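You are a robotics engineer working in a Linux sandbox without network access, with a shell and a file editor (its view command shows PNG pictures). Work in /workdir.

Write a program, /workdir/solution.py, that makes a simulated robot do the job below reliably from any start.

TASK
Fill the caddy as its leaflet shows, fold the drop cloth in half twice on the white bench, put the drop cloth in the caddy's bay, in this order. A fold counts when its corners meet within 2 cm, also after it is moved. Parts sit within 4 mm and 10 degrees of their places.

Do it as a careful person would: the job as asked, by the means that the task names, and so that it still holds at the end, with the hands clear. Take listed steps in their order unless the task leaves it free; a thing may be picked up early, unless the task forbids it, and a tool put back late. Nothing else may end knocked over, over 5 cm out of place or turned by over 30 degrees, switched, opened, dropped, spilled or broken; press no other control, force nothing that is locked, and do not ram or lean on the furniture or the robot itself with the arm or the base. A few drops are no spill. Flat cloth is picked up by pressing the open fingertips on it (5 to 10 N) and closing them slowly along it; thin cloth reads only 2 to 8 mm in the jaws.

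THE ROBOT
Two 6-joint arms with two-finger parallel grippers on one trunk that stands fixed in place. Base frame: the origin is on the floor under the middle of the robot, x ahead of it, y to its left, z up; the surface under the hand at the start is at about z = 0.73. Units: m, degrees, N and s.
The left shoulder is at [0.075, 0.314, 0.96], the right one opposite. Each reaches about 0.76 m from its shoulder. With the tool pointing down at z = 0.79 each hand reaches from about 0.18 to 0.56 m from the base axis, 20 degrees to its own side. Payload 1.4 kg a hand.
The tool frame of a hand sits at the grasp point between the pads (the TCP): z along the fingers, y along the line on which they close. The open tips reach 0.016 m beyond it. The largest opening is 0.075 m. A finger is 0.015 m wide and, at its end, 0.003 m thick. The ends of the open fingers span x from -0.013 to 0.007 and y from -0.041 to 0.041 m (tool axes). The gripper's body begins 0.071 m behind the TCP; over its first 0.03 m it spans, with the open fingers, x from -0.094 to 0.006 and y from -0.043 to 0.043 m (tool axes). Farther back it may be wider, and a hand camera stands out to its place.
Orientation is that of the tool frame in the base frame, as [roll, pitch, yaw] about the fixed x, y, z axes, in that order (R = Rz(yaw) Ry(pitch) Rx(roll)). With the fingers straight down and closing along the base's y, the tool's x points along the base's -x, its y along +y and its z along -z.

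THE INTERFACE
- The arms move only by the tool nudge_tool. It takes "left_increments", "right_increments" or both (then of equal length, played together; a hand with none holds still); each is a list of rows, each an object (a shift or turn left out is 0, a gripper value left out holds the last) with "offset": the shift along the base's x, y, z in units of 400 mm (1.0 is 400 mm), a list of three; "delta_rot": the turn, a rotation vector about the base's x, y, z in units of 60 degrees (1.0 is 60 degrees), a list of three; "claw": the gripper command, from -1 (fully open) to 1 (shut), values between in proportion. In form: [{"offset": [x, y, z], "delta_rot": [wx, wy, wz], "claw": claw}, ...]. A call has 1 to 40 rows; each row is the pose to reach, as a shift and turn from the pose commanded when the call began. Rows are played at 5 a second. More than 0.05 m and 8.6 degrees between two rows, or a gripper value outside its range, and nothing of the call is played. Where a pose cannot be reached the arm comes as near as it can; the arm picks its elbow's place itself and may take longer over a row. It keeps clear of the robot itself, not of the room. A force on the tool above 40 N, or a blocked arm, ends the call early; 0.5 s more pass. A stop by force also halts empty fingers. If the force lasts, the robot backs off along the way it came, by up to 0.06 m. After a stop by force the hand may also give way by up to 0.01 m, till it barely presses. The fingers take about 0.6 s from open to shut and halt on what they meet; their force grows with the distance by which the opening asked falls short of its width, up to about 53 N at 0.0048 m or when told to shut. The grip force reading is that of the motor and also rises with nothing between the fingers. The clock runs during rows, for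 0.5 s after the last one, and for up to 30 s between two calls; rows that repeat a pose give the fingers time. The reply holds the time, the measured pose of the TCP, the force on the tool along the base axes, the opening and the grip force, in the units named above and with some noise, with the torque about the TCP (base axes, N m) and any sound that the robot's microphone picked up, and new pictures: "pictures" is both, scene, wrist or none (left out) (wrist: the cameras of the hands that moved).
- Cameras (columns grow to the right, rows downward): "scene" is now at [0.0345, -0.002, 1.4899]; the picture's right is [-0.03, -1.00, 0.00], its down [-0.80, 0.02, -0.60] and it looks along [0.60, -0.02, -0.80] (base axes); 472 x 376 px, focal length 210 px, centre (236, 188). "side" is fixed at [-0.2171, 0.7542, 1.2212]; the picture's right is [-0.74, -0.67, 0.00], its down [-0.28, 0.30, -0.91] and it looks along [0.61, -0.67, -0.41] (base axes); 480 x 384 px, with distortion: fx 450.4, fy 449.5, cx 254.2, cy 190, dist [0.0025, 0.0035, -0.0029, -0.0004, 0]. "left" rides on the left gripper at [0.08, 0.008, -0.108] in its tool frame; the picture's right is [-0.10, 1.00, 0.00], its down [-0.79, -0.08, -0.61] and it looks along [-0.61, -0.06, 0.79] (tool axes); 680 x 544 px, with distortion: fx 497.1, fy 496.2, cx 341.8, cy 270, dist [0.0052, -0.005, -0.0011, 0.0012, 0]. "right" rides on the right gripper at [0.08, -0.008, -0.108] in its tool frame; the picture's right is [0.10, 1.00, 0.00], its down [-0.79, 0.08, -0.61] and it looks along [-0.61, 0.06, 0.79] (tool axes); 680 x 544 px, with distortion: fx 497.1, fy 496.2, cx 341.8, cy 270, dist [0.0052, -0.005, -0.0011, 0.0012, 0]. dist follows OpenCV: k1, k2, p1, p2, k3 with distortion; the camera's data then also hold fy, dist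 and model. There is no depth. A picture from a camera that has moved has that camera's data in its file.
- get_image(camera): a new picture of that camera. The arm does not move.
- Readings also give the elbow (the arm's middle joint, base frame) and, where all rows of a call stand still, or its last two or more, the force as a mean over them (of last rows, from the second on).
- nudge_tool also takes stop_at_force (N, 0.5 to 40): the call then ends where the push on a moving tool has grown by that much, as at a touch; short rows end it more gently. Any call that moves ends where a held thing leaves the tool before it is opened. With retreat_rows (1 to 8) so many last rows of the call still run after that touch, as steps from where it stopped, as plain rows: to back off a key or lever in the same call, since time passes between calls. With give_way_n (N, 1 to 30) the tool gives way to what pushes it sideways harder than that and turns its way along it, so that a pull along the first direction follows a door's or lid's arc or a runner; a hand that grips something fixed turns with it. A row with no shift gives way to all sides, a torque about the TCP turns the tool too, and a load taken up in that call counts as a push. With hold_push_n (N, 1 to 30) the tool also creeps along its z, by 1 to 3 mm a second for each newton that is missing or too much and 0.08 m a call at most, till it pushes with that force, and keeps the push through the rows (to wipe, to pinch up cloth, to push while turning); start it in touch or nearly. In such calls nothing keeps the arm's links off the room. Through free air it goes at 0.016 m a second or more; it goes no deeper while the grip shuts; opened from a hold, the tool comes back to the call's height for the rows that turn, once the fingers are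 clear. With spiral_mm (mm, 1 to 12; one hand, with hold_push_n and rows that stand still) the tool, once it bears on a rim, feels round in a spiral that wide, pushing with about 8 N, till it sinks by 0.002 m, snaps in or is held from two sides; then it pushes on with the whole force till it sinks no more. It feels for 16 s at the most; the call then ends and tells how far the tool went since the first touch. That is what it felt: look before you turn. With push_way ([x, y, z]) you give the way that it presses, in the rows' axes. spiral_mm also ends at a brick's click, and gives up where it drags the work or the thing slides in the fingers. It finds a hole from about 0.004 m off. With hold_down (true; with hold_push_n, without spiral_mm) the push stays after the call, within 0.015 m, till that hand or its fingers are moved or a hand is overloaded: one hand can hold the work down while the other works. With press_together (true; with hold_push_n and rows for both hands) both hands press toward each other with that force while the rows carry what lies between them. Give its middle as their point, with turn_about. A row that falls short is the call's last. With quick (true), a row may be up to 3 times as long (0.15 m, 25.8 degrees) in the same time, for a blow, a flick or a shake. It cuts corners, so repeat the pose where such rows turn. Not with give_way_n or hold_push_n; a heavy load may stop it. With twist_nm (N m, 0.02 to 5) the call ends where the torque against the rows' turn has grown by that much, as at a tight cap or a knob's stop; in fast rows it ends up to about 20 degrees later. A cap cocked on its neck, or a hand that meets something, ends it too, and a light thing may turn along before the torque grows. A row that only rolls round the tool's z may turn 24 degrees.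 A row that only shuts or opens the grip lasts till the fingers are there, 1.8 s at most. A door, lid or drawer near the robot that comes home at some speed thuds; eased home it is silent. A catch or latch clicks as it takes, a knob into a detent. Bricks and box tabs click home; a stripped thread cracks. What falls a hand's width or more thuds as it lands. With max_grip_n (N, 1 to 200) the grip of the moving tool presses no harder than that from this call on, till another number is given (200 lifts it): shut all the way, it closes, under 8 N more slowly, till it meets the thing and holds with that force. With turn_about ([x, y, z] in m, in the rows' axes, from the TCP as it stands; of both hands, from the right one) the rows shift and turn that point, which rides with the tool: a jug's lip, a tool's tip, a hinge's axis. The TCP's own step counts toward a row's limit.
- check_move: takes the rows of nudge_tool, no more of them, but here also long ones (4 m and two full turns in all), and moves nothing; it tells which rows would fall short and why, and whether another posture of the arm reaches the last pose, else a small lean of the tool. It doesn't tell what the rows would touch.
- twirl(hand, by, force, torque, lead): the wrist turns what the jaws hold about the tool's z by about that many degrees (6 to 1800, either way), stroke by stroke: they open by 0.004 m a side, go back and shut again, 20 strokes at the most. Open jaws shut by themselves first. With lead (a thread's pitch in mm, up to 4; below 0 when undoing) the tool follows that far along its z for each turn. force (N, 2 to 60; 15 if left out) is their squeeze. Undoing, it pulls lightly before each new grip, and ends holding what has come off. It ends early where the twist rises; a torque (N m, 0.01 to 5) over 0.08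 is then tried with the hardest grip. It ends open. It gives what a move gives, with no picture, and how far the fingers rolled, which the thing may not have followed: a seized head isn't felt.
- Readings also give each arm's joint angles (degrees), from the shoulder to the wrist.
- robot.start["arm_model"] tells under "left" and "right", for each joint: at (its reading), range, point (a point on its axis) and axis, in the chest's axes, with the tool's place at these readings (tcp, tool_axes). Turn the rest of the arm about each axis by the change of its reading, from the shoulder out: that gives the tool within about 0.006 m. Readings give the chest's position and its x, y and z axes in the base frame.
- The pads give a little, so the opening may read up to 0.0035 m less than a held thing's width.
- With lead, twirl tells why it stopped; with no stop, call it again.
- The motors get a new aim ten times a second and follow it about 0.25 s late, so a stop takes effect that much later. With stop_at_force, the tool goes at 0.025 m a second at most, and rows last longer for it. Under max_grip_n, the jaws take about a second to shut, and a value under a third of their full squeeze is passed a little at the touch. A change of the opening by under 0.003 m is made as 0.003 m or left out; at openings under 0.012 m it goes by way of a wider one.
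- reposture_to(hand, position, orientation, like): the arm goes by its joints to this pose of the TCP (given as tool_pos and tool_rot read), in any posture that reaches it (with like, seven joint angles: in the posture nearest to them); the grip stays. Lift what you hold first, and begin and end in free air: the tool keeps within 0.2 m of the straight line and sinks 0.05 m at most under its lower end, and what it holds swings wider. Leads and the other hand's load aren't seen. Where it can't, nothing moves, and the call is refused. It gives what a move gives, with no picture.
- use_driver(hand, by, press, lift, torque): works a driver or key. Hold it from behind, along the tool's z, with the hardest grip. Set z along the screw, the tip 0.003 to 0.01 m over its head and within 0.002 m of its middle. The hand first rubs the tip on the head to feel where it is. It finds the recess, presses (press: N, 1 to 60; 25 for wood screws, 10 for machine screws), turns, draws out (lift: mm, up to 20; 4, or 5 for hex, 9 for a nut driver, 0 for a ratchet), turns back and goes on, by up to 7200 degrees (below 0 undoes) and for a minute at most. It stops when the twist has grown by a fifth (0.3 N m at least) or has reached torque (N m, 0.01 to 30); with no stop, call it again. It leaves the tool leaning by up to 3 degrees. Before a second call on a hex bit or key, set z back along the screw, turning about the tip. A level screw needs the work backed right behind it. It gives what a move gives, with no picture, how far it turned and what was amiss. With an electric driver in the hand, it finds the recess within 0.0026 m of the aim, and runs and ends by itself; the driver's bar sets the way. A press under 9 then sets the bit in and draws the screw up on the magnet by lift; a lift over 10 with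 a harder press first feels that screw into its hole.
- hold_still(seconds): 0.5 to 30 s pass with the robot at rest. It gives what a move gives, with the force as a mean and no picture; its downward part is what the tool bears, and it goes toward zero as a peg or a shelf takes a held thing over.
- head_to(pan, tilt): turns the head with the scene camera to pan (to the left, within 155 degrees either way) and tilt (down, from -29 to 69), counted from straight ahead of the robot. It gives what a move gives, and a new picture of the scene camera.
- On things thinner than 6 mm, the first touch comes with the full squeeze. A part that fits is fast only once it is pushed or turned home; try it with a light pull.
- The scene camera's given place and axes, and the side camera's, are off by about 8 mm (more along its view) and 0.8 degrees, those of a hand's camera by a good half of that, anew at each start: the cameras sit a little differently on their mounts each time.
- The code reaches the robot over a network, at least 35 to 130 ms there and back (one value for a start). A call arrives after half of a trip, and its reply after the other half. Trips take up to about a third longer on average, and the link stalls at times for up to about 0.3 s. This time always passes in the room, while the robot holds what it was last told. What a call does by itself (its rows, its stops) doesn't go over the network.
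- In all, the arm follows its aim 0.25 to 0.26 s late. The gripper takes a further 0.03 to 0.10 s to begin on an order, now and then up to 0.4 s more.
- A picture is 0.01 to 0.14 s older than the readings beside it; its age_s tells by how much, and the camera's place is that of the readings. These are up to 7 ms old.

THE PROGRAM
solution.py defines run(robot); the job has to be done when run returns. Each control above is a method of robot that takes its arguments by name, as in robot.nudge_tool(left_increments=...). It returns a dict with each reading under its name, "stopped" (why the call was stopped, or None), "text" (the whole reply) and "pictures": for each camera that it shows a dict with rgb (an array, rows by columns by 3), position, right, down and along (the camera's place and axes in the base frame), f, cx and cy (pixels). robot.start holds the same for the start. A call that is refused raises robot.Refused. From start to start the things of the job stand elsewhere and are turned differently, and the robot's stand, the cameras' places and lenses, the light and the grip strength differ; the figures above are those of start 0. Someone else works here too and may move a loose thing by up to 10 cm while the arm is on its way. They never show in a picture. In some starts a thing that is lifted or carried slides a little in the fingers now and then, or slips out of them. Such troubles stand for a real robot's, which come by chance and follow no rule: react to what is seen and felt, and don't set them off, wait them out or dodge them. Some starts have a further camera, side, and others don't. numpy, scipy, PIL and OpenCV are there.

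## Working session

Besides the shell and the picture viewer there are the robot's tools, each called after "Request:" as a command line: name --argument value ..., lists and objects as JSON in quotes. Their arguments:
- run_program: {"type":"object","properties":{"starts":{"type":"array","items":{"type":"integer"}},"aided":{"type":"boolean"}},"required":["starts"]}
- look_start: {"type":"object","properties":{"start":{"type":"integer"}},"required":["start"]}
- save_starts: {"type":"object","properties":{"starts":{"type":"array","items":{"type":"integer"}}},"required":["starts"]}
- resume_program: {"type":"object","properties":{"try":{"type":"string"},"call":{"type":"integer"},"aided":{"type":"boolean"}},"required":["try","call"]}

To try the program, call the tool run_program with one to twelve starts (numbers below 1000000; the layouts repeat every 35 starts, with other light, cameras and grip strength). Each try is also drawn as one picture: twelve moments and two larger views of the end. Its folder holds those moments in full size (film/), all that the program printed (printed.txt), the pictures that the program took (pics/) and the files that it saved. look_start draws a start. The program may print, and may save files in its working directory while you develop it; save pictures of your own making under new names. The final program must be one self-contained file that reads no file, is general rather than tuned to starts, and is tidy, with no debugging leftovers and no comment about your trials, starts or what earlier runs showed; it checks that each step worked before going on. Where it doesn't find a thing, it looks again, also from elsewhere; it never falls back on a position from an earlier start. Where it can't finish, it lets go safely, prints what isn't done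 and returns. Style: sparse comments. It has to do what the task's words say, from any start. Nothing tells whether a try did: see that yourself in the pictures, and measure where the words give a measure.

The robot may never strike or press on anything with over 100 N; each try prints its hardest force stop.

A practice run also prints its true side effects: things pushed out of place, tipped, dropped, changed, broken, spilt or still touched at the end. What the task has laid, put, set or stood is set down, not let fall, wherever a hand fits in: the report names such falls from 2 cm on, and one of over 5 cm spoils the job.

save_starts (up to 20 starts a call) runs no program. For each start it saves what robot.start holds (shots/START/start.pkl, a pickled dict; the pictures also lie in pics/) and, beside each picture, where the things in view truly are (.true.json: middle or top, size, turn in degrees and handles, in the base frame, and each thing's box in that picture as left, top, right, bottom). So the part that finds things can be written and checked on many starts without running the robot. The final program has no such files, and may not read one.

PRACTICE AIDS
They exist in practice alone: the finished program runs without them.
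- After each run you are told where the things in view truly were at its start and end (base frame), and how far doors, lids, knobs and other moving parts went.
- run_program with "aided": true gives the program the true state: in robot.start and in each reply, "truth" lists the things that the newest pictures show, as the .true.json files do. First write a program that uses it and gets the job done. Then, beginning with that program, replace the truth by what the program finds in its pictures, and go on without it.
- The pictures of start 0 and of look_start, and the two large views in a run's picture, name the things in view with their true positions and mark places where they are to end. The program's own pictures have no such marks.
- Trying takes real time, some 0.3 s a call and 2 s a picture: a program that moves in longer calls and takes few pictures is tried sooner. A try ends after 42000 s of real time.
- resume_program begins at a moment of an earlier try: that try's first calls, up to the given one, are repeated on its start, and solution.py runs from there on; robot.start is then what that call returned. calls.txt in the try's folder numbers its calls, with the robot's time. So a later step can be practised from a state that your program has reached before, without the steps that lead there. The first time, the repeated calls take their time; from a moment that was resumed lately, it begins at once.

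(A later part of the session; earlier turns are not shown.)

```bash
cd /workdir && cat src/g_parts.py src/h_grasp.py
```

```text
# ---------------------------------------------------- seeing pots and brushes

def ramp(x, low, high):
    return np.clip((x - low) / (high - low), 0, 1)


def blur(image, sigma):
    if sigma < 3:
        return cv2.GaussianBlur(image, (0, 0), sigma)
    size = (int(2.45 * sigma) | 1,) * 2
    return cv2.blur(cv2.blur(image, size), size)


class Profile:
    """A turned shape: rings as (height, radius), and bands as (from, to, radius, tint) in millimetres."""

    def __init__(self, rings, bands):
        self.length = rings[-1][0] / 1000
        rows = []
        for i, (s, r) in enumerate(rings):
            end = (i == len(rings) - 1) - (i == 0)
            rows += [(s, r, a, end, 0) for a in radians(np.arange(10, 360, 20) if end else np.arange(-60, 61, 24))]
        self.patches, self.tints = [], []
        for low, high, r, tint in bands:
            heights = np.linspace(low, high, 3 + int((high - low) / 7))[1:-1]
            rows += [(s, r, 0, 0, side) for s in heights for side in (1, -1)]
            self.patches += [(s, r, a, 0) for s in heights for a in (-0.7, 0, 0.7)]
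            for end in [-1] * (low == 0) + [1] * (high == rings[-1][0]):
                self.patches += [(low if end < 0 else high, 0.8 * r, a, end) for a in np.arange(12) * pi / 6]
            self.tints += [tint] * (len(self.patches) - len(self.tints))
        self.contour_rows = np.transpose(rows) * [[0.001], [0.001], [1], [1], [1]]
        self.patches = np.transpose(self.patches) * [[0.001], [0.001], [1], [1]]

    @staticmethod
    def surface(feet, axes, eye, s, r, angles, sides=0):
        """Points at angles from the side that faces the eye, their normals, and where the eye is."""
        feet, axes = feet[:, None], axes[:, None]
        height = ((eye - feet) * axes).sum(-1)
        across = eye - feet - height[..., None] * axes
        limb = np.arccos(np.minimum(r / np.maximum(norm(across, axis=-1), 1e-6), 1))
        angles = (angles + sides * limb)[..., None]
        normals = cos(angles) * unit(across) + sin(angles) * np.cross(axes, unit(across))
        return feet + s[:, None] * axes + r[:, None] * normals, normals, height, limb

    def contour(self, feet, axes, eye):
        """Contour points and tangents for many placings, and which of them face the eye."""
        s, r, angles, ends, sides = self.contour_rows
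        points, normals, height, limb = self.surface(feet, axes, eye, s, r, angles, sides)
        tangents = np.where(sides[:, None] != 0, axes[:, None], np.cross(axes[:, None], normals))
        return points, tangents, (ends * (height - s) > 0) | ((np.abs(wrap(angles)) < limb) & (limb > 0.9))

    def skin(self, feet, axes, eye):
        """Points on the bands and on both ends, and which of them face the eye."""
        s, r, angles, ends = self.patches
        points, _, height, limb = self.surface(feet, axes, eye, s, r, angles)
        return points, np.where(ends != 0, ends * (height - s) > 0.3 * norm(eye - points, axis=-1), limb > 1.3)


POT = Profile([(0, 14.5), (12.7, 14.5), (29.3, 14.5), (33.9, 15), (44, 15)],
              [(0, 12.7, 14.5, 'paint'), (12.7, 29.3, 14.5, 'label'), (34, 44, 15, 'paint')])
BRUSH = Profile([(0, 6.3), (63, 6.6), (81.5, 6.6), (98.3, 7.4)],
                [(0, 63, 6.3, 'wood'), (63, 81.5, 6.7, 'label'), (81.5, 98.3, 6.9, 'tuft')])


class Tints:
    """A picture as maps of how much each pixel looks like each paint, and of edge directions."""

    def __init__(self, view, world):
        self.view, self.maps = view, {}
        uv = grid(340, 12)[:, :2] + view.centre
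        colours, seen = view.sample(uv)
        ratios = (colours / world.albedo(view.on_plane(uv, BENCH)))[seen]
        known = np.isfinite(ratios[:, 0])
        white = np.median(ratios[known] if known.sum() > 30 else colours[seen], 0).astype(np.float32)
        self.logs = np.log(view.image / white + 0.04)
        self.scale = 0.001 * view.focal[0] / norm(view.on_plane([view.centre[0], 150], BENCH + 0.03) - view.p)
        self.scale = max(self.scale, 1.2)
        smooth = blur(self.logs, 0.5 * self.scale)
        gx, gy = (self.scale * cv2.Sobel(smooth, -1, *order, scale=1 / 8) for order in ((1, 0), (0, 1)))
        tensor = blur(np.stack([gx * gx - gy * gy, 2 * gx * gy, gx * gx + gy * gy], -1).mean(2), 0.5 * self.scale)
        crest = cv2.dilate(tensor[..., 2], cv2.getStructuringElement(cv2.MORPH_ELLIPSE, (int(3 * self.scale) | 1,) * 2))
        self.ridges = tensor * ((view.hidden == 0) / (np.sqrt(tensor[..., 2] * crest) + 0.018 ** 2))[..., None]

    def __getitem__(self, tint):
        if tint not in self.maps:
            r, g, b = np.moveaxis(blur(self.logs, 0.5 * self.scale), -1, 0)
            redness, warmth, light = r - g, (r + g) / 2 - b, (r + g + b) / 3
            neutral = ramp(np.abs(redness + 0.02) + np.abs(warmth), 0.3, 0.15)
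            self.maps = {'red': ramp(redness - 0.4 * warmth, 0.2, 0.45), 'green': ramp(0.2 * np.minimum(warmth, 0) * 3 - redness, 0.12, 0.3),
                         'blue': ramp(warmth - 0.25 * ramp(light, -0.8, -1.6), -0.35, -0.6),
                         'yellow': ramp(warmth - 1.5 * np.abs(redness), 0.35, 0.65),
                         'black': np.maximum(neutral * ramp(light, -0.2, -0.7), ramp(light, -1.5, -2) * ramp(np.abs(redness) + np.abs(warmth), 0.6, 0.4)),
                         'white': neutral * ramp(light, -1.0, -0.6),
                         'label': ramp(np.abs(redness) + np.abs(warmth), 0.6, 0.3) * ramp(light, -1.3, -0.9),
                         'wood': ramp(warmth, 0.15, 0.3) * ramp(warmth, 0.8, 0.6) * ramp(redness, 0, 0.08),
                         'tuft': ramp(warmth, 0.08, 0.2) * ramp(warmth, 0.6, 0.45)}
        return self.maps[tint]

    def promise(self, name, middles):
        """A quick guess of where a part may be, and where that can be seen."""
        a, b, strength = np.moveaxis(blur(self.ridges, 10 * self.scale), -1, 0)
        tint = blur(self[name if name in PAINTS else 'wood'], 6 * self.scale)
        return self.view.sample(self.view.project(middles)[:, None], tint * (strength - 0.7 * np.hypot(a, b)))

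    def score(self, name, feet, axes):
        """How well each placing of a part fits edges and tints, and the share of it that is in view."""
        view, profile = self.view, POT if name in PAINTS else BRUSH
        points, tangents, facing = profile.contour(feet, axes, view.p)
        uv = view.project(points)
        x, y = np.moveaxis(unit(view.project(points + 1e-4 * tangents) - uv), -1, 0)
        ridges, seen = view.sample(uv, self.ridges)
        seen &= facing
        edges = (((y * y - x * x) * ridges[..., 0] - 2 * x * y * ridges[..., 1]) * seen).sum(1) / (seen.sum(1) + 3)
        points, shown = profile.skin(feet, axes, view.p)
        uv, tints = view.project(points), []
        for tint in dict.fromkeys(profile.tints):
            chosen = np.array(profile.tints) == tint
            values, visible = view.sample(uv[:, chosen], self[name if tint == 'paint' else tint])
            visible &= shown[:, chosen]
            tints.append(((values * visible).sum(1) + 0.5) / (visible.sum(1) + 1))
        self.debug = edges, tints  #D
        return edges * tints[0] * (0.7 + 0.3 * np.mean(tints[1:], 0)), seen.sum(1) / facing.sum(1)


def joint_score(pictures, name, feet, axes):
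    total, weight = np.zeros(len(feet)), np.full(len(feet), 0.15)
    for picture in pictures:
        inside = (np.abs(picture.view.project(feet) - [340, 210]) < [390, 260]).all(1)
        if inside.any():
            scores, shares = picture.score(name, feet[inside], axes[inside])
            total[inside] += scores * shares ** 2
            weight[inside] += shares ** 2
    return total / weight


def fit_part(part, views, reaches, spread, frame=np.eye(3)):
    """Move the part till its contour fits the pictures. The spread of turn and shift is along the frame's axes."""
    state, profile = np.zeros(6), POT if part.is_pot else BRUSH
    for reach in reaches:
        residuals, jacobians, visible = [], [], 0
        for view in views:
            points, tangents, facing = (a[0] for a in profile.contour(part.foot[None], part.axis[None], view.p))
            pixel = norm(part.middle - view.p) / view.focal[0]
            facing = facing & ((points - part.foot) @ part.axis > part.sunk - 0.001)
            pixels, normal, found, seen = view.match(Edges(points, tangents, 0), max(np.round(reach / pixel), 1.5))
            found, visible = found & facing, visible + (seen & facing).sum()
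            residual, gradient = view.misfit(points[found], pixels[found], normal[found])
            residuals.append(residual * pixel)
            jacobians.append(twist_jacobian(points[found] @ frame, gradient @ frame, part.middle @ frame) * pixel)
        residual, jacobian, step = np.concatenate(residuals), np.vstack(jacobians), np.zeros(6)
        for _ in range(3):
            step += robust_step(residual + jacobian @ step, jacobian, reach / 4, state + step, np.array(spread))
        state += step
        R = turn(frame @ step[:3])
        part = part.moved(part.middle - R @ part.middle + frame @ step[3:], R)
    part.quality = np.exp(-((residual + jacobian @ step) / 0.0005) ** 2).sum() / (visible + 5)
    return part


def find_part(name, pictures, world, centre, reach):
    """The places round centre where the part seems to stand or lie, best first."""
    model = Part(name, centre)
    spots = at_height(centre, 0) + grid(reach, 0.003)
    spots[:, 2] = world.floor(spots)
    spots = spots[np.isfinite(spots[:, 2])]
    if not len(spots):
        return []
    directions = level(radians(np.arange(0, 180 if model.is_pot else 360, 12 if model.is_pot else 6)))
    found, many = [], 900 if name in ('red', 'yellow', 'green', 'blue') else 3000
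    for axes, rise, count in ((UP[None], model.length / 2, many), (directions, model.radius, many // 6)):
        values, seen = np.transpose([p.promise(name, spots + rise * UP) for p in pictures], (1, 0, 2, 3))[..., 0]
        middles = spots[np.argsort(-(values * seen).sum(0) / (seen.sum(0) + 0.3))[:count]] + rise * UP
        scores = np.array([joint_score(pictures, name, middles - axis * model.length / 2, np.tile(axis, (len(middles), 1)))
                           for axis in axes])
        best, axes = scores.max(0), axes[scores.argmax(0)]
        for _ in range(3):
            i = best.argmax()
            if best[i] > 0.1:
                found.append(settle(Part(name, middles[i] - axes[i] * model.length / 2, axes[i]), pictures))
            best[norm(middles - middles[i], axis=1) < 0.015] = 0
    return sorted(found, key=lambda part: -part.score)


def settle(part, pictures):
    """Refine a rough placing, either way round."""
    views = [picture.view for picture in pictures]
    spread = [0.05, 0.05, 0.2, 0.004, 0.004, 0.002]
    fits = [fit_part(guess, views, (0.003, 0.002, 0.0012, 0.0008), spread)
            for guess in (part, Part(part.name, part.along(part.length), -part.axis))]
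    for fit in fits:
        fit.score = joint_score(pictures, fit.name, fit.foot[None], fit.axis[None])[0] * np.sqrt(fit.quality)
    fits.sort(key=lambda fit: -fit.score * (0.8 if fit.axis[2] < -0.8 else 1))
    fits[0].rival = fits[1].score
    return fits[0]


def find_held(held, picture):
    """The part in the tool frame, after whatever it has slid or turned in the fingers."""
    p, R = picture.view.tool()
    shifts = grid(0.008, 0.002)[:, [0, 2, 1]]
    swings = about(NORTH, radians(np.arange(-24, 25, 3)))
    feet = ((swings @ held.foot)[:, None] + shifts).reshape(-1, 3)
    axes = np.repeat(swings @ held.axis, len(shifts), 0)
    scores = joint_score([picture], held.name, feet @ R.T + p, axes @ R.T)
    best = scores.argmax()
    fits = []
    for guess in (held, Part(held.name, feet[best], axes[best]), Part(held.name, feet[best] + held.length * axes[best], -axes[best])):
        fit = fit_part(guess.moved(p, R), [picture.view], (0.002, 0.0012, 0.0008, 0.0006), [0.02, 0.1, 0.02, 0.004, 0.001, 0.004], R)
        fits.append(fit.seen_from(p, R))
        fits[-1].score = joint_score([picture], fit.name, fit.foot[None], fit.axis[None])[0] * np.sqrt(fit.quality)
    log('   held scores', [round(f.score, 2) for f in fits])  #D
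    fits[2].score *= 0.85
    return max(fits, key=lambda fit: fit.score)


def find_seat(name, view, world, held):
    """Where the picture shows the part's seat, and the share of the caddy's edges that fit."""
    seat = world.seat(name)
    camera = view.without([held.moved(*view.tool()), *(world.parts[other] for other in world.done)])
    edges = world.caddy.holes().moved(*world.caddy.frame)
    fitting, visible = fit_camera(camera, edges, (14, 8, 5, 3, 2), 0.01, 0.004)
    R = view.R @ camera.R.T
    return seat.moved(view.p - R @ camera.p, R), fitting / (visible + 10)


# -------------------------------------------------------------------- grasps

SPINS = radians(np.arange(0, 360, 10))


def grips(part):
    """Ways to hold the part, each as the part in the tool frame."""
    ways = []
    for pitch in np.arange(-60, 61, 5) if part.upright else np.arange(-180, 180, 7.5):
        axis = hand_frame(0, radians(pitch)).T @ UP
        spots = ((0.038, 0.003), (0.039, 0.007)) if part.is_pot else ((0.07, 0.004), (0.054, 0.004))
        if abs(pitch) > 60:
            spots = [(part.length / 2, depth) for depth in (0.003, 0.008)]
        ways += [Part(part.name, depth * UP - height * axis, axis) for height, depth in spots]
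    return ways


def holding(held, target, spins):
    """Tool poses that put the held part on the target, turned about its axis."""
    side = NORTH if abs(target.axis[2]) > 0.7 else UP
    R = frame_along(target.axis, side) @ about(UP, spins) @ frame_along(held.axis, NORTH).T
    return target.foot - R @ held.foot, R


def way_in(R):
    """The direction from which a hand comes to its grasp."""
    return unit(UP - R[..., 2])


def comfort(world, arm, helds, target, gap):
    """For each grip and spin how much room the arm has at the target, in metres; negative if it has none."""
    p, R = (np.array(a) for a in zip(*(holding(held, target, SPINS) for held in helds)))
    stations = [p, p + (0.03 + target.sunk) * UP, p + 0.05 * way_in(R)]
    room = np.minimum(0.1 * (np.min([arm.slack(at, R) for at in stations], 0) - 0.04), 0.012)
    room[(R[..., 2, 2] > -0.45) | (np.abs(bearing(p - arm.base)) > 1.9)] = -1
    width = 2 * (target.radius + gap)
    for at in stations:
        ok = room > 0
        room[ok] = np.minimum(room[ok], world.clearance(hand_spheres(width), at[ok], R[ok], (target.name,)) - 0.002)
        ok = room > 0
        room[ok] = np.minimum(room[ok], trunk_clearance(arm, at[ok], R[ok], width) - 0.003)
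    askew = np.abs(wrap(bearing(np.cross(R[..., 1], UP)) - bearing(p - arm.base)))
    return np.where(room > 0, room + 0.02 - 0.006 * (1 + R[..., 2, 2]) - 0.002 * askew, -1)


def resting_places(world, part, wish, count, axis=UP):
    """Free and flat places near the wished one."""
    spots = at_height(wish, 0) + grid(0.14, 0.02)
    around = world.floor(spots[:, None] + (0.022 if axis[2] else part.length / 2 + 0.01) * level(np.arange(8) * pi / 4))
    spots[:, 2] = around[:, 0]
    free = world.distance(spots + 0.035 * UP * (spots[:, 2:] < BENCH + 0.02) + 0.02 * UP, (part.name,))
    flat = (np.ptp(around, axis=1) < 0.0005) & (world.sheet.local(spots)[:, 0] < 0.1) & ~world.regions(spots)[3]
    cost = np.where(flat & (free > 0.04), norm((spots - wish)[:, :2], axis=1) - 2 * np.minimum(free, 0.055), np.inf)
    places = []
    while len(places) < count and cost.min() < np.inf:
        spot = spots[cost.argmin()]
        places.append(Part(part.name, spot if axis[2] else spot + part.radius * UP - axis * part.length / 2, axis))
        cost[norm(spots - spot, axis=1) < 0.05] = np.inf
    return places


def best_moves(world, part, picks, limit=4):
    """Where a part had best go next. For each arm, picks holds grips and how good each is.

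    Gives moves as (stage, arm, grip, target, spin); stage 0 is into the caddy.
    """
    stages = [lambda arm: [world.seat(part.name)],
              lambda arm: resting_places(world, part, np.array([0.34, 0, 0]), 3),
              lambda arm: resting_places(world, part, arm.base + 0.3 * level(-0.6 * arm.side), 4),
              lambda arm: [place for way in (-0.8, 0, 0.8, 1.6, 2.4) for place in resting_places(
                  world, part, arm.base + 0.3 * level(-0.7 * arm.side), 1, level(way * arm.side))]]
    for stage, targets in enumerate(stages[:limit]):
        options = []
        for arm, ways in picks.items():
            ways = [(held, value) for held, value in ways if value > 0 and (stage or abs(held.axis[0]) < (0.6 if value < 1 else 0.72))]
            for target in targets(arm) if ways else ():
                if stage and norm(target.middle - part.middle) < 0.06 and target.axis @ part.axis > 0.8:
                    continue
                puts = comfort(world, arm, [held for held, _ in ways], target, 0.007 if stage else 0.004)
                if stage == 3 and puts.max() > 0 and not plan_move(world, world.arms, target, 3):
                    continue
                options += [(value + put.max() + 2 * min(value, put.max()), arm, held, target, SPINS[put.argmax()])
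                            for (held, value), put in zip(ways, puts) if put.max() > 0]
        if options:
            return stage, *max(options, key=lambda option: option[0])[1:]
    return None


def plan_move(world, arms, part, limit=4):
    helds = grips(part)
    return best_moves(world, part, {arm: list(zip(helds, comfort(world, arm, helds, part, 0.007).max(1))) for arm in arms}, limit)
```

```bash
cd /workdir && cat src/i_fill.py src/f_hands.py dev/y1.py dev/rec.py
```

```text
# --------------------------------------------------------- filling the caddy

SURE = 0.16


class Filler(Worker):
    """Brings pots and brushes to the caddy."""

    def glance(self, arm):
        return Tints(self.picture(arm), self.world)

    def notice(self, name, pictures, centre, reach, least=SURE):
        """Look for the part round centre and remember where it is."""
        parts = self.world.parts
        found = [settle(parts[name], pictures)] if name in parts else []
        if not found or found[0].score < 1.5 * SURE:
            found += find_part(name, pictures, self.world, centre, reach)
        found = [part for part in found if all(other.distance(part.middle) > 0 for other in parts.values() if other.name != name)]
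        best = max(found, key=lambda part: part.score, default=None)
        log('   notice', name, best and (best.middle, best.axis.round(2), round(best.score, 2), round(best.rival, 2)))  #D
        if best is None or best.score < least:
            return False
        parts[name] = best
        return True

    def search(self, name):
        """Look for a part from above, first where it was last seen and then all over the bench."""
        world = self.world
        x = world.sheet.place[0]
        last = world.parts[name].middle if name in world.parts else np.array([x - 0.2, world.board.place[1], BENCH])
        spots = [np.array([x + dx, y, BENCH]) for dx in (-0.19, 0, 0.15) for y in (-0.55, -0.35, -0.15, 0.05, 0.25, 0.45)]
        for spot in [last] + sorted(spots, key=lambda spot: norm(spot - last)):
            arm = self.left if spot[1] > 0 else self.right
            pose = self.viewpoint(arm, spot, 0.32, 0, 0, lowest=0.88)
            if pose:
                self.travel({arm: pose}, openings={arm: OPEN}, rest=1, pictures='wrist')
                if self.notice(name, [self.glance(arm)], spot, 0.2):
                    return
        raise Trouble(f'{Part(name, last)} was not found')

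    def take(self, arm, held):
        """Pick the part up. Gives how it lies in the hand, or None if it has to be planned anew."""
        world, name = self.world, held.name
        part = world.parts[name]
        spin = SPINS[comfort(world, arm, [held], part, 0.007).argmax()]
        p, R = holding(held, part, spin)
        self.travel({arm: (p + 0.05 * way_in(R), R)}, openings={arm: 2 * part.radius + 0.014}, rest=1, pictures='wrist')
        note(self, 'hover', arm)  #D
        if not self.notice(name, [self.glance(arm)], part.middle, 0.12):
            self.search(name)
            return None
        seen = world.parts[name]
        if norm(seen.middle - part.middle) > 0.01 or seen.axis @ part.axis < 0.97:
            return None
        p, R = holding(held, seen, spin)
        self.reach({arm: (p + 0.022 * way_in(R), R)}, 0.003)
        self.reach({arm: (p, R)}, 0.0015, speed=0.25)
        log('   grasp miss', (1000 * (p - arm.pose()[0]) @ R).round(1))  #D
        self.grip({arm: 0}, max_grip_n=20)
        note(self, 'gripped', arm)  #D
        p, R = arm.pose()
        if abs(arm.width - 2 * part.radius + 0.002) < 0.005:
            guess = seen.seen_from(p, R)
            guess.foot[1] = guess.axis[1] = guess.sunk = 0
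            self.move({arm: arm.line([(p + 0.028 * UP, R)])}, 0.25, rest=1, pictures='wrist')
            note(self, 'lifted', arm)  #D
            return self.inspect(arm, guess)[0]
        self.let_go(arm, part, 0.01)
        return None

    def inspect(self, arm, held):
        """How the part lies in the hand now, and the picture that shows it."""
        if arm.width < 0.007:
            raise Dropped
        picture = self.glance(arm)
        seen = find_held(held, picture)
        log('   held', (1000 * seen.foot).round(1), np.degrees(np.arctan2(seen.axis[:2], -seen.axis[2])).round(1), 'moved', (1000 * (seen.foot - held.foot)).round(1))  #D
        return seen if seen.score > 0.1 else held, picture.view

    def let_go(self, arm, part, gap):
        self.grip({arm: arm.width + 0.002 + 2 * gap}, 3)
        p, R = arm.pose()
        self.move({arm: arm.line([(p + 0.025 * UP, R), (p + 0.025 * (UP + way_in(R)), R)])}, 0.3, rest=1, pictures='wrist')
        note(self, 'left', arm)  #D

    def set_down(self, arm, held, target, spin):
        p, R = holding(held, target, spin)
        self.travel({arm: (p + 0.025 * UP, R)}, held, rest=1, pictures='wrist')
        note(self, 'above', arm)  #D
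        held = self.inspect(arm, held)[0]
        p, R = holding(held, target, spin)
        self.reach({arm: (p + 0.005 * UP, R)}, 0.0015, speed=0.25)
        self.move({arm: arm.line([(p - 0.003 * UP, R)])}, 0.1, free=False)
        log('   down', (1000 * (arm.pose()[0] - p)).round(1), held.moved(*arm.pose()).axis)  #D
        self.world.parts[held.name] = target
        self.let_go(arm, held, 0.007)
        self.notice(held.name, [self.glance(arm)], target.middle, 0.1)

    def insert(self, arm, held, spin):
        """Steer the part's foot into its hole by eye and push it home."""
        world, name = self.world, held.name
        seat = world.seat(name)

        def above(height):
            p, R = holding(held, seat, spin)
            return p + (DEPTH + height) * seat.axis, R

        self.travel({arm: above(0.025)}, held, rest=1, pictures='wrist')
        for _ in range(16):
            note(self, 'aim', arm)  #D
            held, view = self.inspect(arm, held)
            found, share = find_seat(name, view, world, held)
            seat = found if share > 0.3 else seat
            off = held.moved(*arm.pose()).foot - seat.along(DEPTH)
            height = off @ seat.axis
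            miss = norm(off - height * seat.axis)
            log('   seat share %.2f' % share, (1000 * (seat.foot - world.seat(name).foot)).round(1), 'OFF', (1000 * (off - height * seat.axis)[:2]).round(1), 'h %.1f' % (1000 * height))  #D
            if height < -0.003:
                break
            enter = 0.001 < height < 0.006 and miss < 0.0008
            goal = above(-0.007 if enter else max(height / 6, 0.003))
            self.move({arm: arm.line([goal])}, 0.1 if height < 0.01 else 0.25, free=not enter, rest=1, pictures='wrist')
        else:
            return False
        for extra in (0.003, 0.01):
            self.move({arm: arm.line([above(-DEPTH - extra)])}, 0.15, free=False)
            left = (held.moved(*arm.pose()).foot - seat.foot) @ seat.axis
            log('   pushed %.1f' % (1000 * left), arm.force)  #D
            if left < 0.0015:
                break
        self.let_go(arm, held, 0.004)
        world.parts[name] = seat
        fit = fit_part(seat, [self.picture(arm)], (0.003, 0.002, 0.001), [0.05, 0.05, 0.05, 0.003, 0.003, 0.005])
        log('   SEATED', name, (1000 * (fit.foot - seat.foot)).round(1), fit.axis, round(fit.quality, 2))  #D
        world.done.add(name)
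        return True

    def advance(self, name):
        """Bring the part one move nearer to its seat. False if no hand gets at it."""
        world = self.world
        if name not in world.parts:
            self.search(name)
        move = plan_move(world, self.arms, world.parts[name])
        if move is None:
            return False
        _, arm, held, _, _ = move
        log('MOVE', name, move[0], arm.name, 'pitch %.0f' % np.degrees(np.arctan2(-held.axis[0], -held.axis[2])), 't %.0f' % self.reply['time'])  #D
        try:
            held = self.take(arm, held)
            if held:
                move = best_moves(world, world.parts[name], {arm: [(held, 1)]})
                stage, _, _, target, spin = move
                if stage or not self.insert(arm, held, spin):
                    self.set_down(arm, held, target, spin)
        except Dropped:
            log('DROPPED', name)  #D
            self.grip({arm: OPEN})
            self.search(name)
        return True

    def fill(self, views):
        world = self.world
        pictures = [Tints(view, world) for view in views if view.arm is self.left]
        for name in PAINTS:
            self.notice(name, pictures, world.board.frame[0], 0.28, 0.11)
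        for group in (list(PAINTS), [0, 1, 2]):
            for name in group * 2:
                for _ in range(6):
                    if name in world.done or not self.advance(name):
                        break


class Worker(Body):
    """Moves about the bench and looks at it."""

    def __init__(self, robot):
        super().__init__(robot)
        self.world, self.sightings = None, []

    def picture(self, arm):
        """What the arm's camera shows now."""
        pictures = self.reply.get('pictures') or {}
        if arm.name not in pictures:
            pictures = self.robot.get_image(camera=arm.name)['pictures']
        return View(pictures[arm.name], arm).hide_gripper()

    def parking(self, arm):
        out = radians(72) * arm.side
        return at_height(arm.base + 0.33 * level(out), 0.98), hand_frame(out, 0.1)

    def route(self, arm, pose, load=None, start=None):
        """The lowest joint path to the pose that keeps clear of everything."""
        spheres = hand_spheres(max(arm.opening, arm.width))
        spheres = spheres if load is None else np.vstack([spheres, load.spheres()])
        skip = () if load is None else (load.name,)
        start = arm.q if start is None else start
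        ends = arm.pose(start), pose
        best = -1, None
        for z in np.arange(min(ends[0][0][2], pose[0][2]), 1.02, 0.025):
            over = [arm.raised(p, R, z) for p, R in ends]
            try:
                rise = arm.line(over[:1], start)
                across = arm.arc(over[1], rise[-1])
                path = np.vstack([rise, across, arm.line([pose], across[-1])])
            except Trouble:
                continue
            p, R = arm.pose(path)
            wanted = np.minimum(0.02, 0.25 * np.minimum(norm(p - p[0], axis=1), norm(p - p[-1], axis=1)))
            margin = np.minimum(self.world.clearance(spheres, p, R, skip) - wanted, trunk_clearance(arm, p, R, arm.opening))
            margin = margin.min() - min(0, margin[0], margin[-1])
            best = max(best, (margin, path), key=lambda option: option[0])
            if margin >= -0.001:
                break
        if best[0] < -0.015:
            raise Trouble(f'no free way for the {arm.name} hand')
        return best[1]

    def travel(self, goals, load=None, speed=1.0, **options):
        paths = {arm: self.route(arm, pose, load) for arm, pose in goals.items()}
        for idle in set(self.arms) - set(goals):
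            if arms_gap({**paths, idle: idle.q}, OPEN).min() < 0.06:
                self.move({idle: self.route(idle, self.parking(idle))})
        return self.move(paths, speed, **options)

    def park(self, *arms):
        away = {arm: self.parking(arm) for arm in arms if norm(arm.pose()[0] - self.parking(arm)[0]) > 0.05}
        if away:
            self.travel(away)

    def viewpoint(self, arm, target, distance, swing, pitch, lowest=0.9, row=130):
        """The usable pose nearest to one that shows target in that row, swing degrees off the arm's direction."""
        swings, pitches, distances = (a.ravel() for a in np.meshgrid(
            np.arange(-60, 61, 15), np.arange(-25, 46, 10), np.arange(-0.09, 0.16, 0.03)))
        R = hand_frame(bearing(target - arm.base) + radians(swing + swings), radians(pitches))
        ray = R @ arm.eye[1] @ unit(np.array([0, (row - 270) / 497, 1]))
        p = target - ray * (distance + distances)[:, None] - R @ arm.eye[0]
        cost = np.abs(swings) / 30 + np.abs(pitches - pitch) / 20 + np.abs(distances) / 0.05
        cost += 100 * ((arm.slack(p, R) < 0.08) | (p[:, 2] < lowest) | (trunk_clearance(arm, p, R) < 0.02))
        cost += 100 * (self.world.clearance(hand_spheres(OPEN), p, R) < 0.03) + 100 * (np.abs(bearing(p - arm.base)) > 1.6)
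        best = cost.argmin()
        return (p[best], R[best]) if cost[best] < 100 else None

    def overview(self):
        """Rough places of caddy, board and cloth from the head camera."""
        self.move({arm: arm.arc(self.parking(arm)) for arm in self.arms}, openings={arm: OPEN for arm in self.arms})
        for pan, tilt in ((0, 56), (-12, 50), (12, 62)):
            view = View(self.call('head_to', pan=pan, tilt=tilt)['pictures']['scene'])
            found = [find_landmark(Caddy([0.47, -0.35, 0]), view, radians(np.arange(0, 360, 6))),
                     find_landmark(Board([0.42, 0.28, 0]), view, radians(np.arange(-180, 0, 6))),
                     find_landmark(Sheet([0.45, 0.05, 0]), view, radians(np.arange(-24, 25, 4)))]
            if min(share for _, share in found) > 0.35:
                return World(*(mark for mark, _ in found))
        raise Trouble('caddy, board and cloth were not all found')

    def survey(self):
        """Calibrate both arms on the landmarks. Gives the pictures taken."""
        world = self.world
        holes, board, sheet = world.caddy.world([0, -0.12, 0.02]), world.board.frame[0], world.sheet
        wishes = {self.left: [(board + [-0.06, 0, 0], 0.42, 0, -15), (board + [-0.14, 0.02, 0], 0.36, 10, -25),
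                              (board + [0.03, 0.03, 0], 0.36, 50, -5), (board + [0.17, 0.02, 0], 0.36, 0, -15),
                              (board + [0.13, 0, 0], 0.32, -50, 5), (board + [0.1, -0.03, 0], 0.3, 30, 25),
                              (sheet.world([0.08, 0.05, 0]), 0.34, 0, 25), (sheet.world([-0.13, 0.12, 0]), 0.33, -30, 5)],
                  self.right: [(holes, 0.36, 0, -5), (holes, 0.26, -45, 5), (holes, 0.22, 0, 35), (holes, 0.24, 45, 15),
                               (sheet.world([-0.1, -0.08, 0]), 0.33, 20, 5), (sheet.world([0.1, -0.08, 0]), 0.32, -20, 25),
                               (holes, 0.2, 15, -15), (world.caddy.frame[0], 0.36, -15, 15)]}
        shots = {arm: [] for arm in self.arms}
        for pair in zip(*wishes.values()):
            goals = {arm: self.viewpoint(arm, *wish) or self.parking(arm) for arm, wish in zip(wishes, pair)}
            if goals[self.left][0][1] - goals[self.right][0][1] < 0.25:
                goals[self.right] = self.parking(self.right)
            self.move({arm: arm.arc(pose) for arm, pose in goals.items()}, rest=1, pictures='wrist')
            for arm in goals:
                shots[arm].append((self.reply['pictures'][arm.name], arm.q))
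        views, sheets = {}, {}
        for arm, mark in zip(self.arms, (world.board, world.caddy)):
            if not calibrate_eye(arm, [picture for picture, _ in shots[arm]]):
                raise Trouble(f'the {arm.name} camera does not show its fingers')
            views[arm] = [View(picture, arm, q).hide_gripper() for picture, q in shots[arm]]
            if calibrate_arm(arm, views[arm], mark) < 150:
                raise Trouble(f'the {arm.name} camera does not show its landmark')
            sheets[arm] = sweep(sheet, views[arm], 0.04, 0.004, radians(np.arange(-4, 5)), 4)[0][1]
        self.sightings = [s for arm, mark in zip(self.arms, (world.board, world.caddy))
                          for view in views[arm] for s in sight(view, [mark])]
        for arm in self.arms:
            self.sightings += [(view, sheet, *rest) for view in views[arm] for _, _, *rest in sight(view, [sheets[arm]], 5)]
        views, landmarks = sum(views.values(), []), [world.caddy, world.board, sheet]
        for scale in (20, 6, 2):
            adjust(self.sightings, self.arms, landmarks, scale)
        for reach in (5, 3, 2):
            self.sightings = [s for view in views for s in sight(view, landmarks, reach)]
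            adjust(self.sightings, self.arms, landmarks, reach / 4)
        world.parts = {i: world.brush_at_home(i) for i in range(3)}
        return views
def probe(w):
    a = w.left; out = []
    def ok(p, R):
        p0, R0 = forward(a.base, a.aim)[:2]
        rows = [{'offset': ((x - p0) / .4).tolist(), 'delta_rot': (turn_of(R @ R0.T) * 3 / pi).tolist()} for x in (np.array([.3, p[1], max(p[2], .8)]), p)]
        t = w.robot._r.check_move(left_increments=rows)['text']; return not ('row 2' in t or 'row 1, 2' in t), t
    for z in (.75, .775):
        for head, pitch in ((0, -30), (0, -40), (0, -50), (0, -60), (40, -40), (40, -55), (70, -45)):
            lo, hi, why = .1, .26, ''
            for k in range(6):
                m = (lo + hi) / 2; good, t = ok(np.array([m, .31, z]), hand_frame(radians(head), radians(pitch)))
                if good: hi = m
                else: lo, why = m, t
            log('PR', z, head, pitch, round(hi, 3), why[35:110])
def run(robot):
    w = Filler(Recorder(robot)); t0 = time.time()
    try:
        w.world = w.overview(); w.world.arms = w.arms
        if START == 1: probe(w)
        views = w.survey(); dump_state(w); w.fill(views); w.park(*w.arms)
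    except Exception: log(traceback.format_exc()); print('ERR')
    log('real %.0f' % (time.time() - t0), 'sim', w.reply['time'], 'done', w.world.done); print(len(w.world.done))
LIMIT = 260


# ---- development harness (not part of the final program)
import os, pickle, time, traceback
np.set_printoptions(precision=4, suppress=True, linewidth=170)
START = int(os.getcwd().split('start')[-1]) if 'start' in os.getcwd() else -1
_LOG = None; LIMIT = 1e9
def log(*a):
    global _LOG
    if _LOG is None: _LOG = open('log.txt', 'w') if START >= 0 else __import__('sys').stdout
    print(*a, file=_LOG, flush=True)
class Recorder:
    def __init__(s, robot):
        s._r = robot; s.start = robot.start; s.Refused = robot.Refused; s.n = 0
        s.f = open('calls.pkl', 'wb'); s._dump('start', {}, robot.start); s.truth = {}; s._truth(robot.start)
    def _truth(s, r):
        t = r.get('truth') or []
        if isinstance(t, dict): t = t.get('things', [])
        if t: s.fresh = t
        for x in t: s.truth[x['name']] = x
    def _dump(s, name, k, r):
        r = dict(r)
        if r.get('pictures'): r['pictures'] = {c: {**p, 'rgb': cv2.imencode('.png', np.asarray(p['rgb']), [cv2.IMWRITE_PNG_COMPRESSION, 1])[1]} for c, p in r['pictures'].items()}
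        pickle.dump((name, k, r), s.f); s.f.flush()
    def __getattr__(s, name):
        def call(**k):
            r = getattr(s._r, name)(**k); s.n += 1; s._dump(name, k, r); s._truth(r)
            if r.get('time', 0) > LIMIT: raise TimeoutError
            return r
        return call
def state_of(w):
    return dict(arms=[{k: v for k, v in a.__dict__.items()} for a in w.arms], marks=[m.place for m in (w.world.caddy, w.world.board, w.world.sheet)],
                parts={k: (p.foot, p.axis) for k, p in w.world.parts.items()}, done=w.world.done)
def dump_state(w, name='state'):
    pickle.dump(state_of(w), open(f'{name}.pkl', 'wb')); log('state', name, 'after call', w.robot.n)
def load_state(cls, robot, path):
    d = pickle.load(open(path, 'rb')); w = cls.__new__(cls); w.robot = robot; w.reply = robot.start; w.sightings = []
    w.left, w.right = w.arms = Arm.__new__(Arm), Arm.__new__(Arm)
    for a, s in zip(w.arms, d['arms']): a.__dict__.update(s)
    w.world = World(*(k(p) for k, p in zip((Caddy, Board, Sheet), d['marks'])))
    w.world.parts = {k: Part(k, *v) for k, v in d['parts'].items()}; w.world.done = d['done']
    return w
def corners_now(w, cams=('scene', 'side')):
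    for c in cams:
        try: w.robot.get_image(camera=c)
        except Exception: pass
    t = w.robot.truth.get('drop cloth', {}); return np.array(t.get('own_corners', np.zeros((4, 3)))), t.get('top_z'), t.get('lies_open')
def note(w, tag, *arms):
    for a in arms or w.arms:
        p, R = a.pose(); log(w.robot.n, tag, a.name, 'p', p, 'pitch %.1f' % np.degrees(np.arccos(-R[2, 2])), 'F', a.force, 'w %.4f g %.1f' % (a.width, w.reply[a.name + '_grip_force']), 'stop', w.reply['stopped'])
STIFF = np.array([80, 80, 80, 10, 10, 10.])
def push_aim(a, F):
    p, R, o, ax = forward(a.base, a.q + a.offsets); tau = np.cross(ax, p + R[:, 2] * .014 - o) @ F
    return a.q + a.lag[:, 0] + tau / STIFF + a.lag[:, 1] * np.clip(tau / STIFF / a.lag[:, 1], -1, 1)
def fresh_state(cls, robot):
    w = load_state(cls, robot, f'/workdir/states/s{START}.pkl')
    for a in w.arms:
        a.read(robot.start); a.forget_aim(); a.opening = OPEN; a.lag[:, 1] = radians([0.25, 1.1, 0.8, 0.6, 0.7, 0.7])
    if type(robot).__name__ == 'Fake': robot.arms = {a.name: a for a in w.arms}
    return w
```

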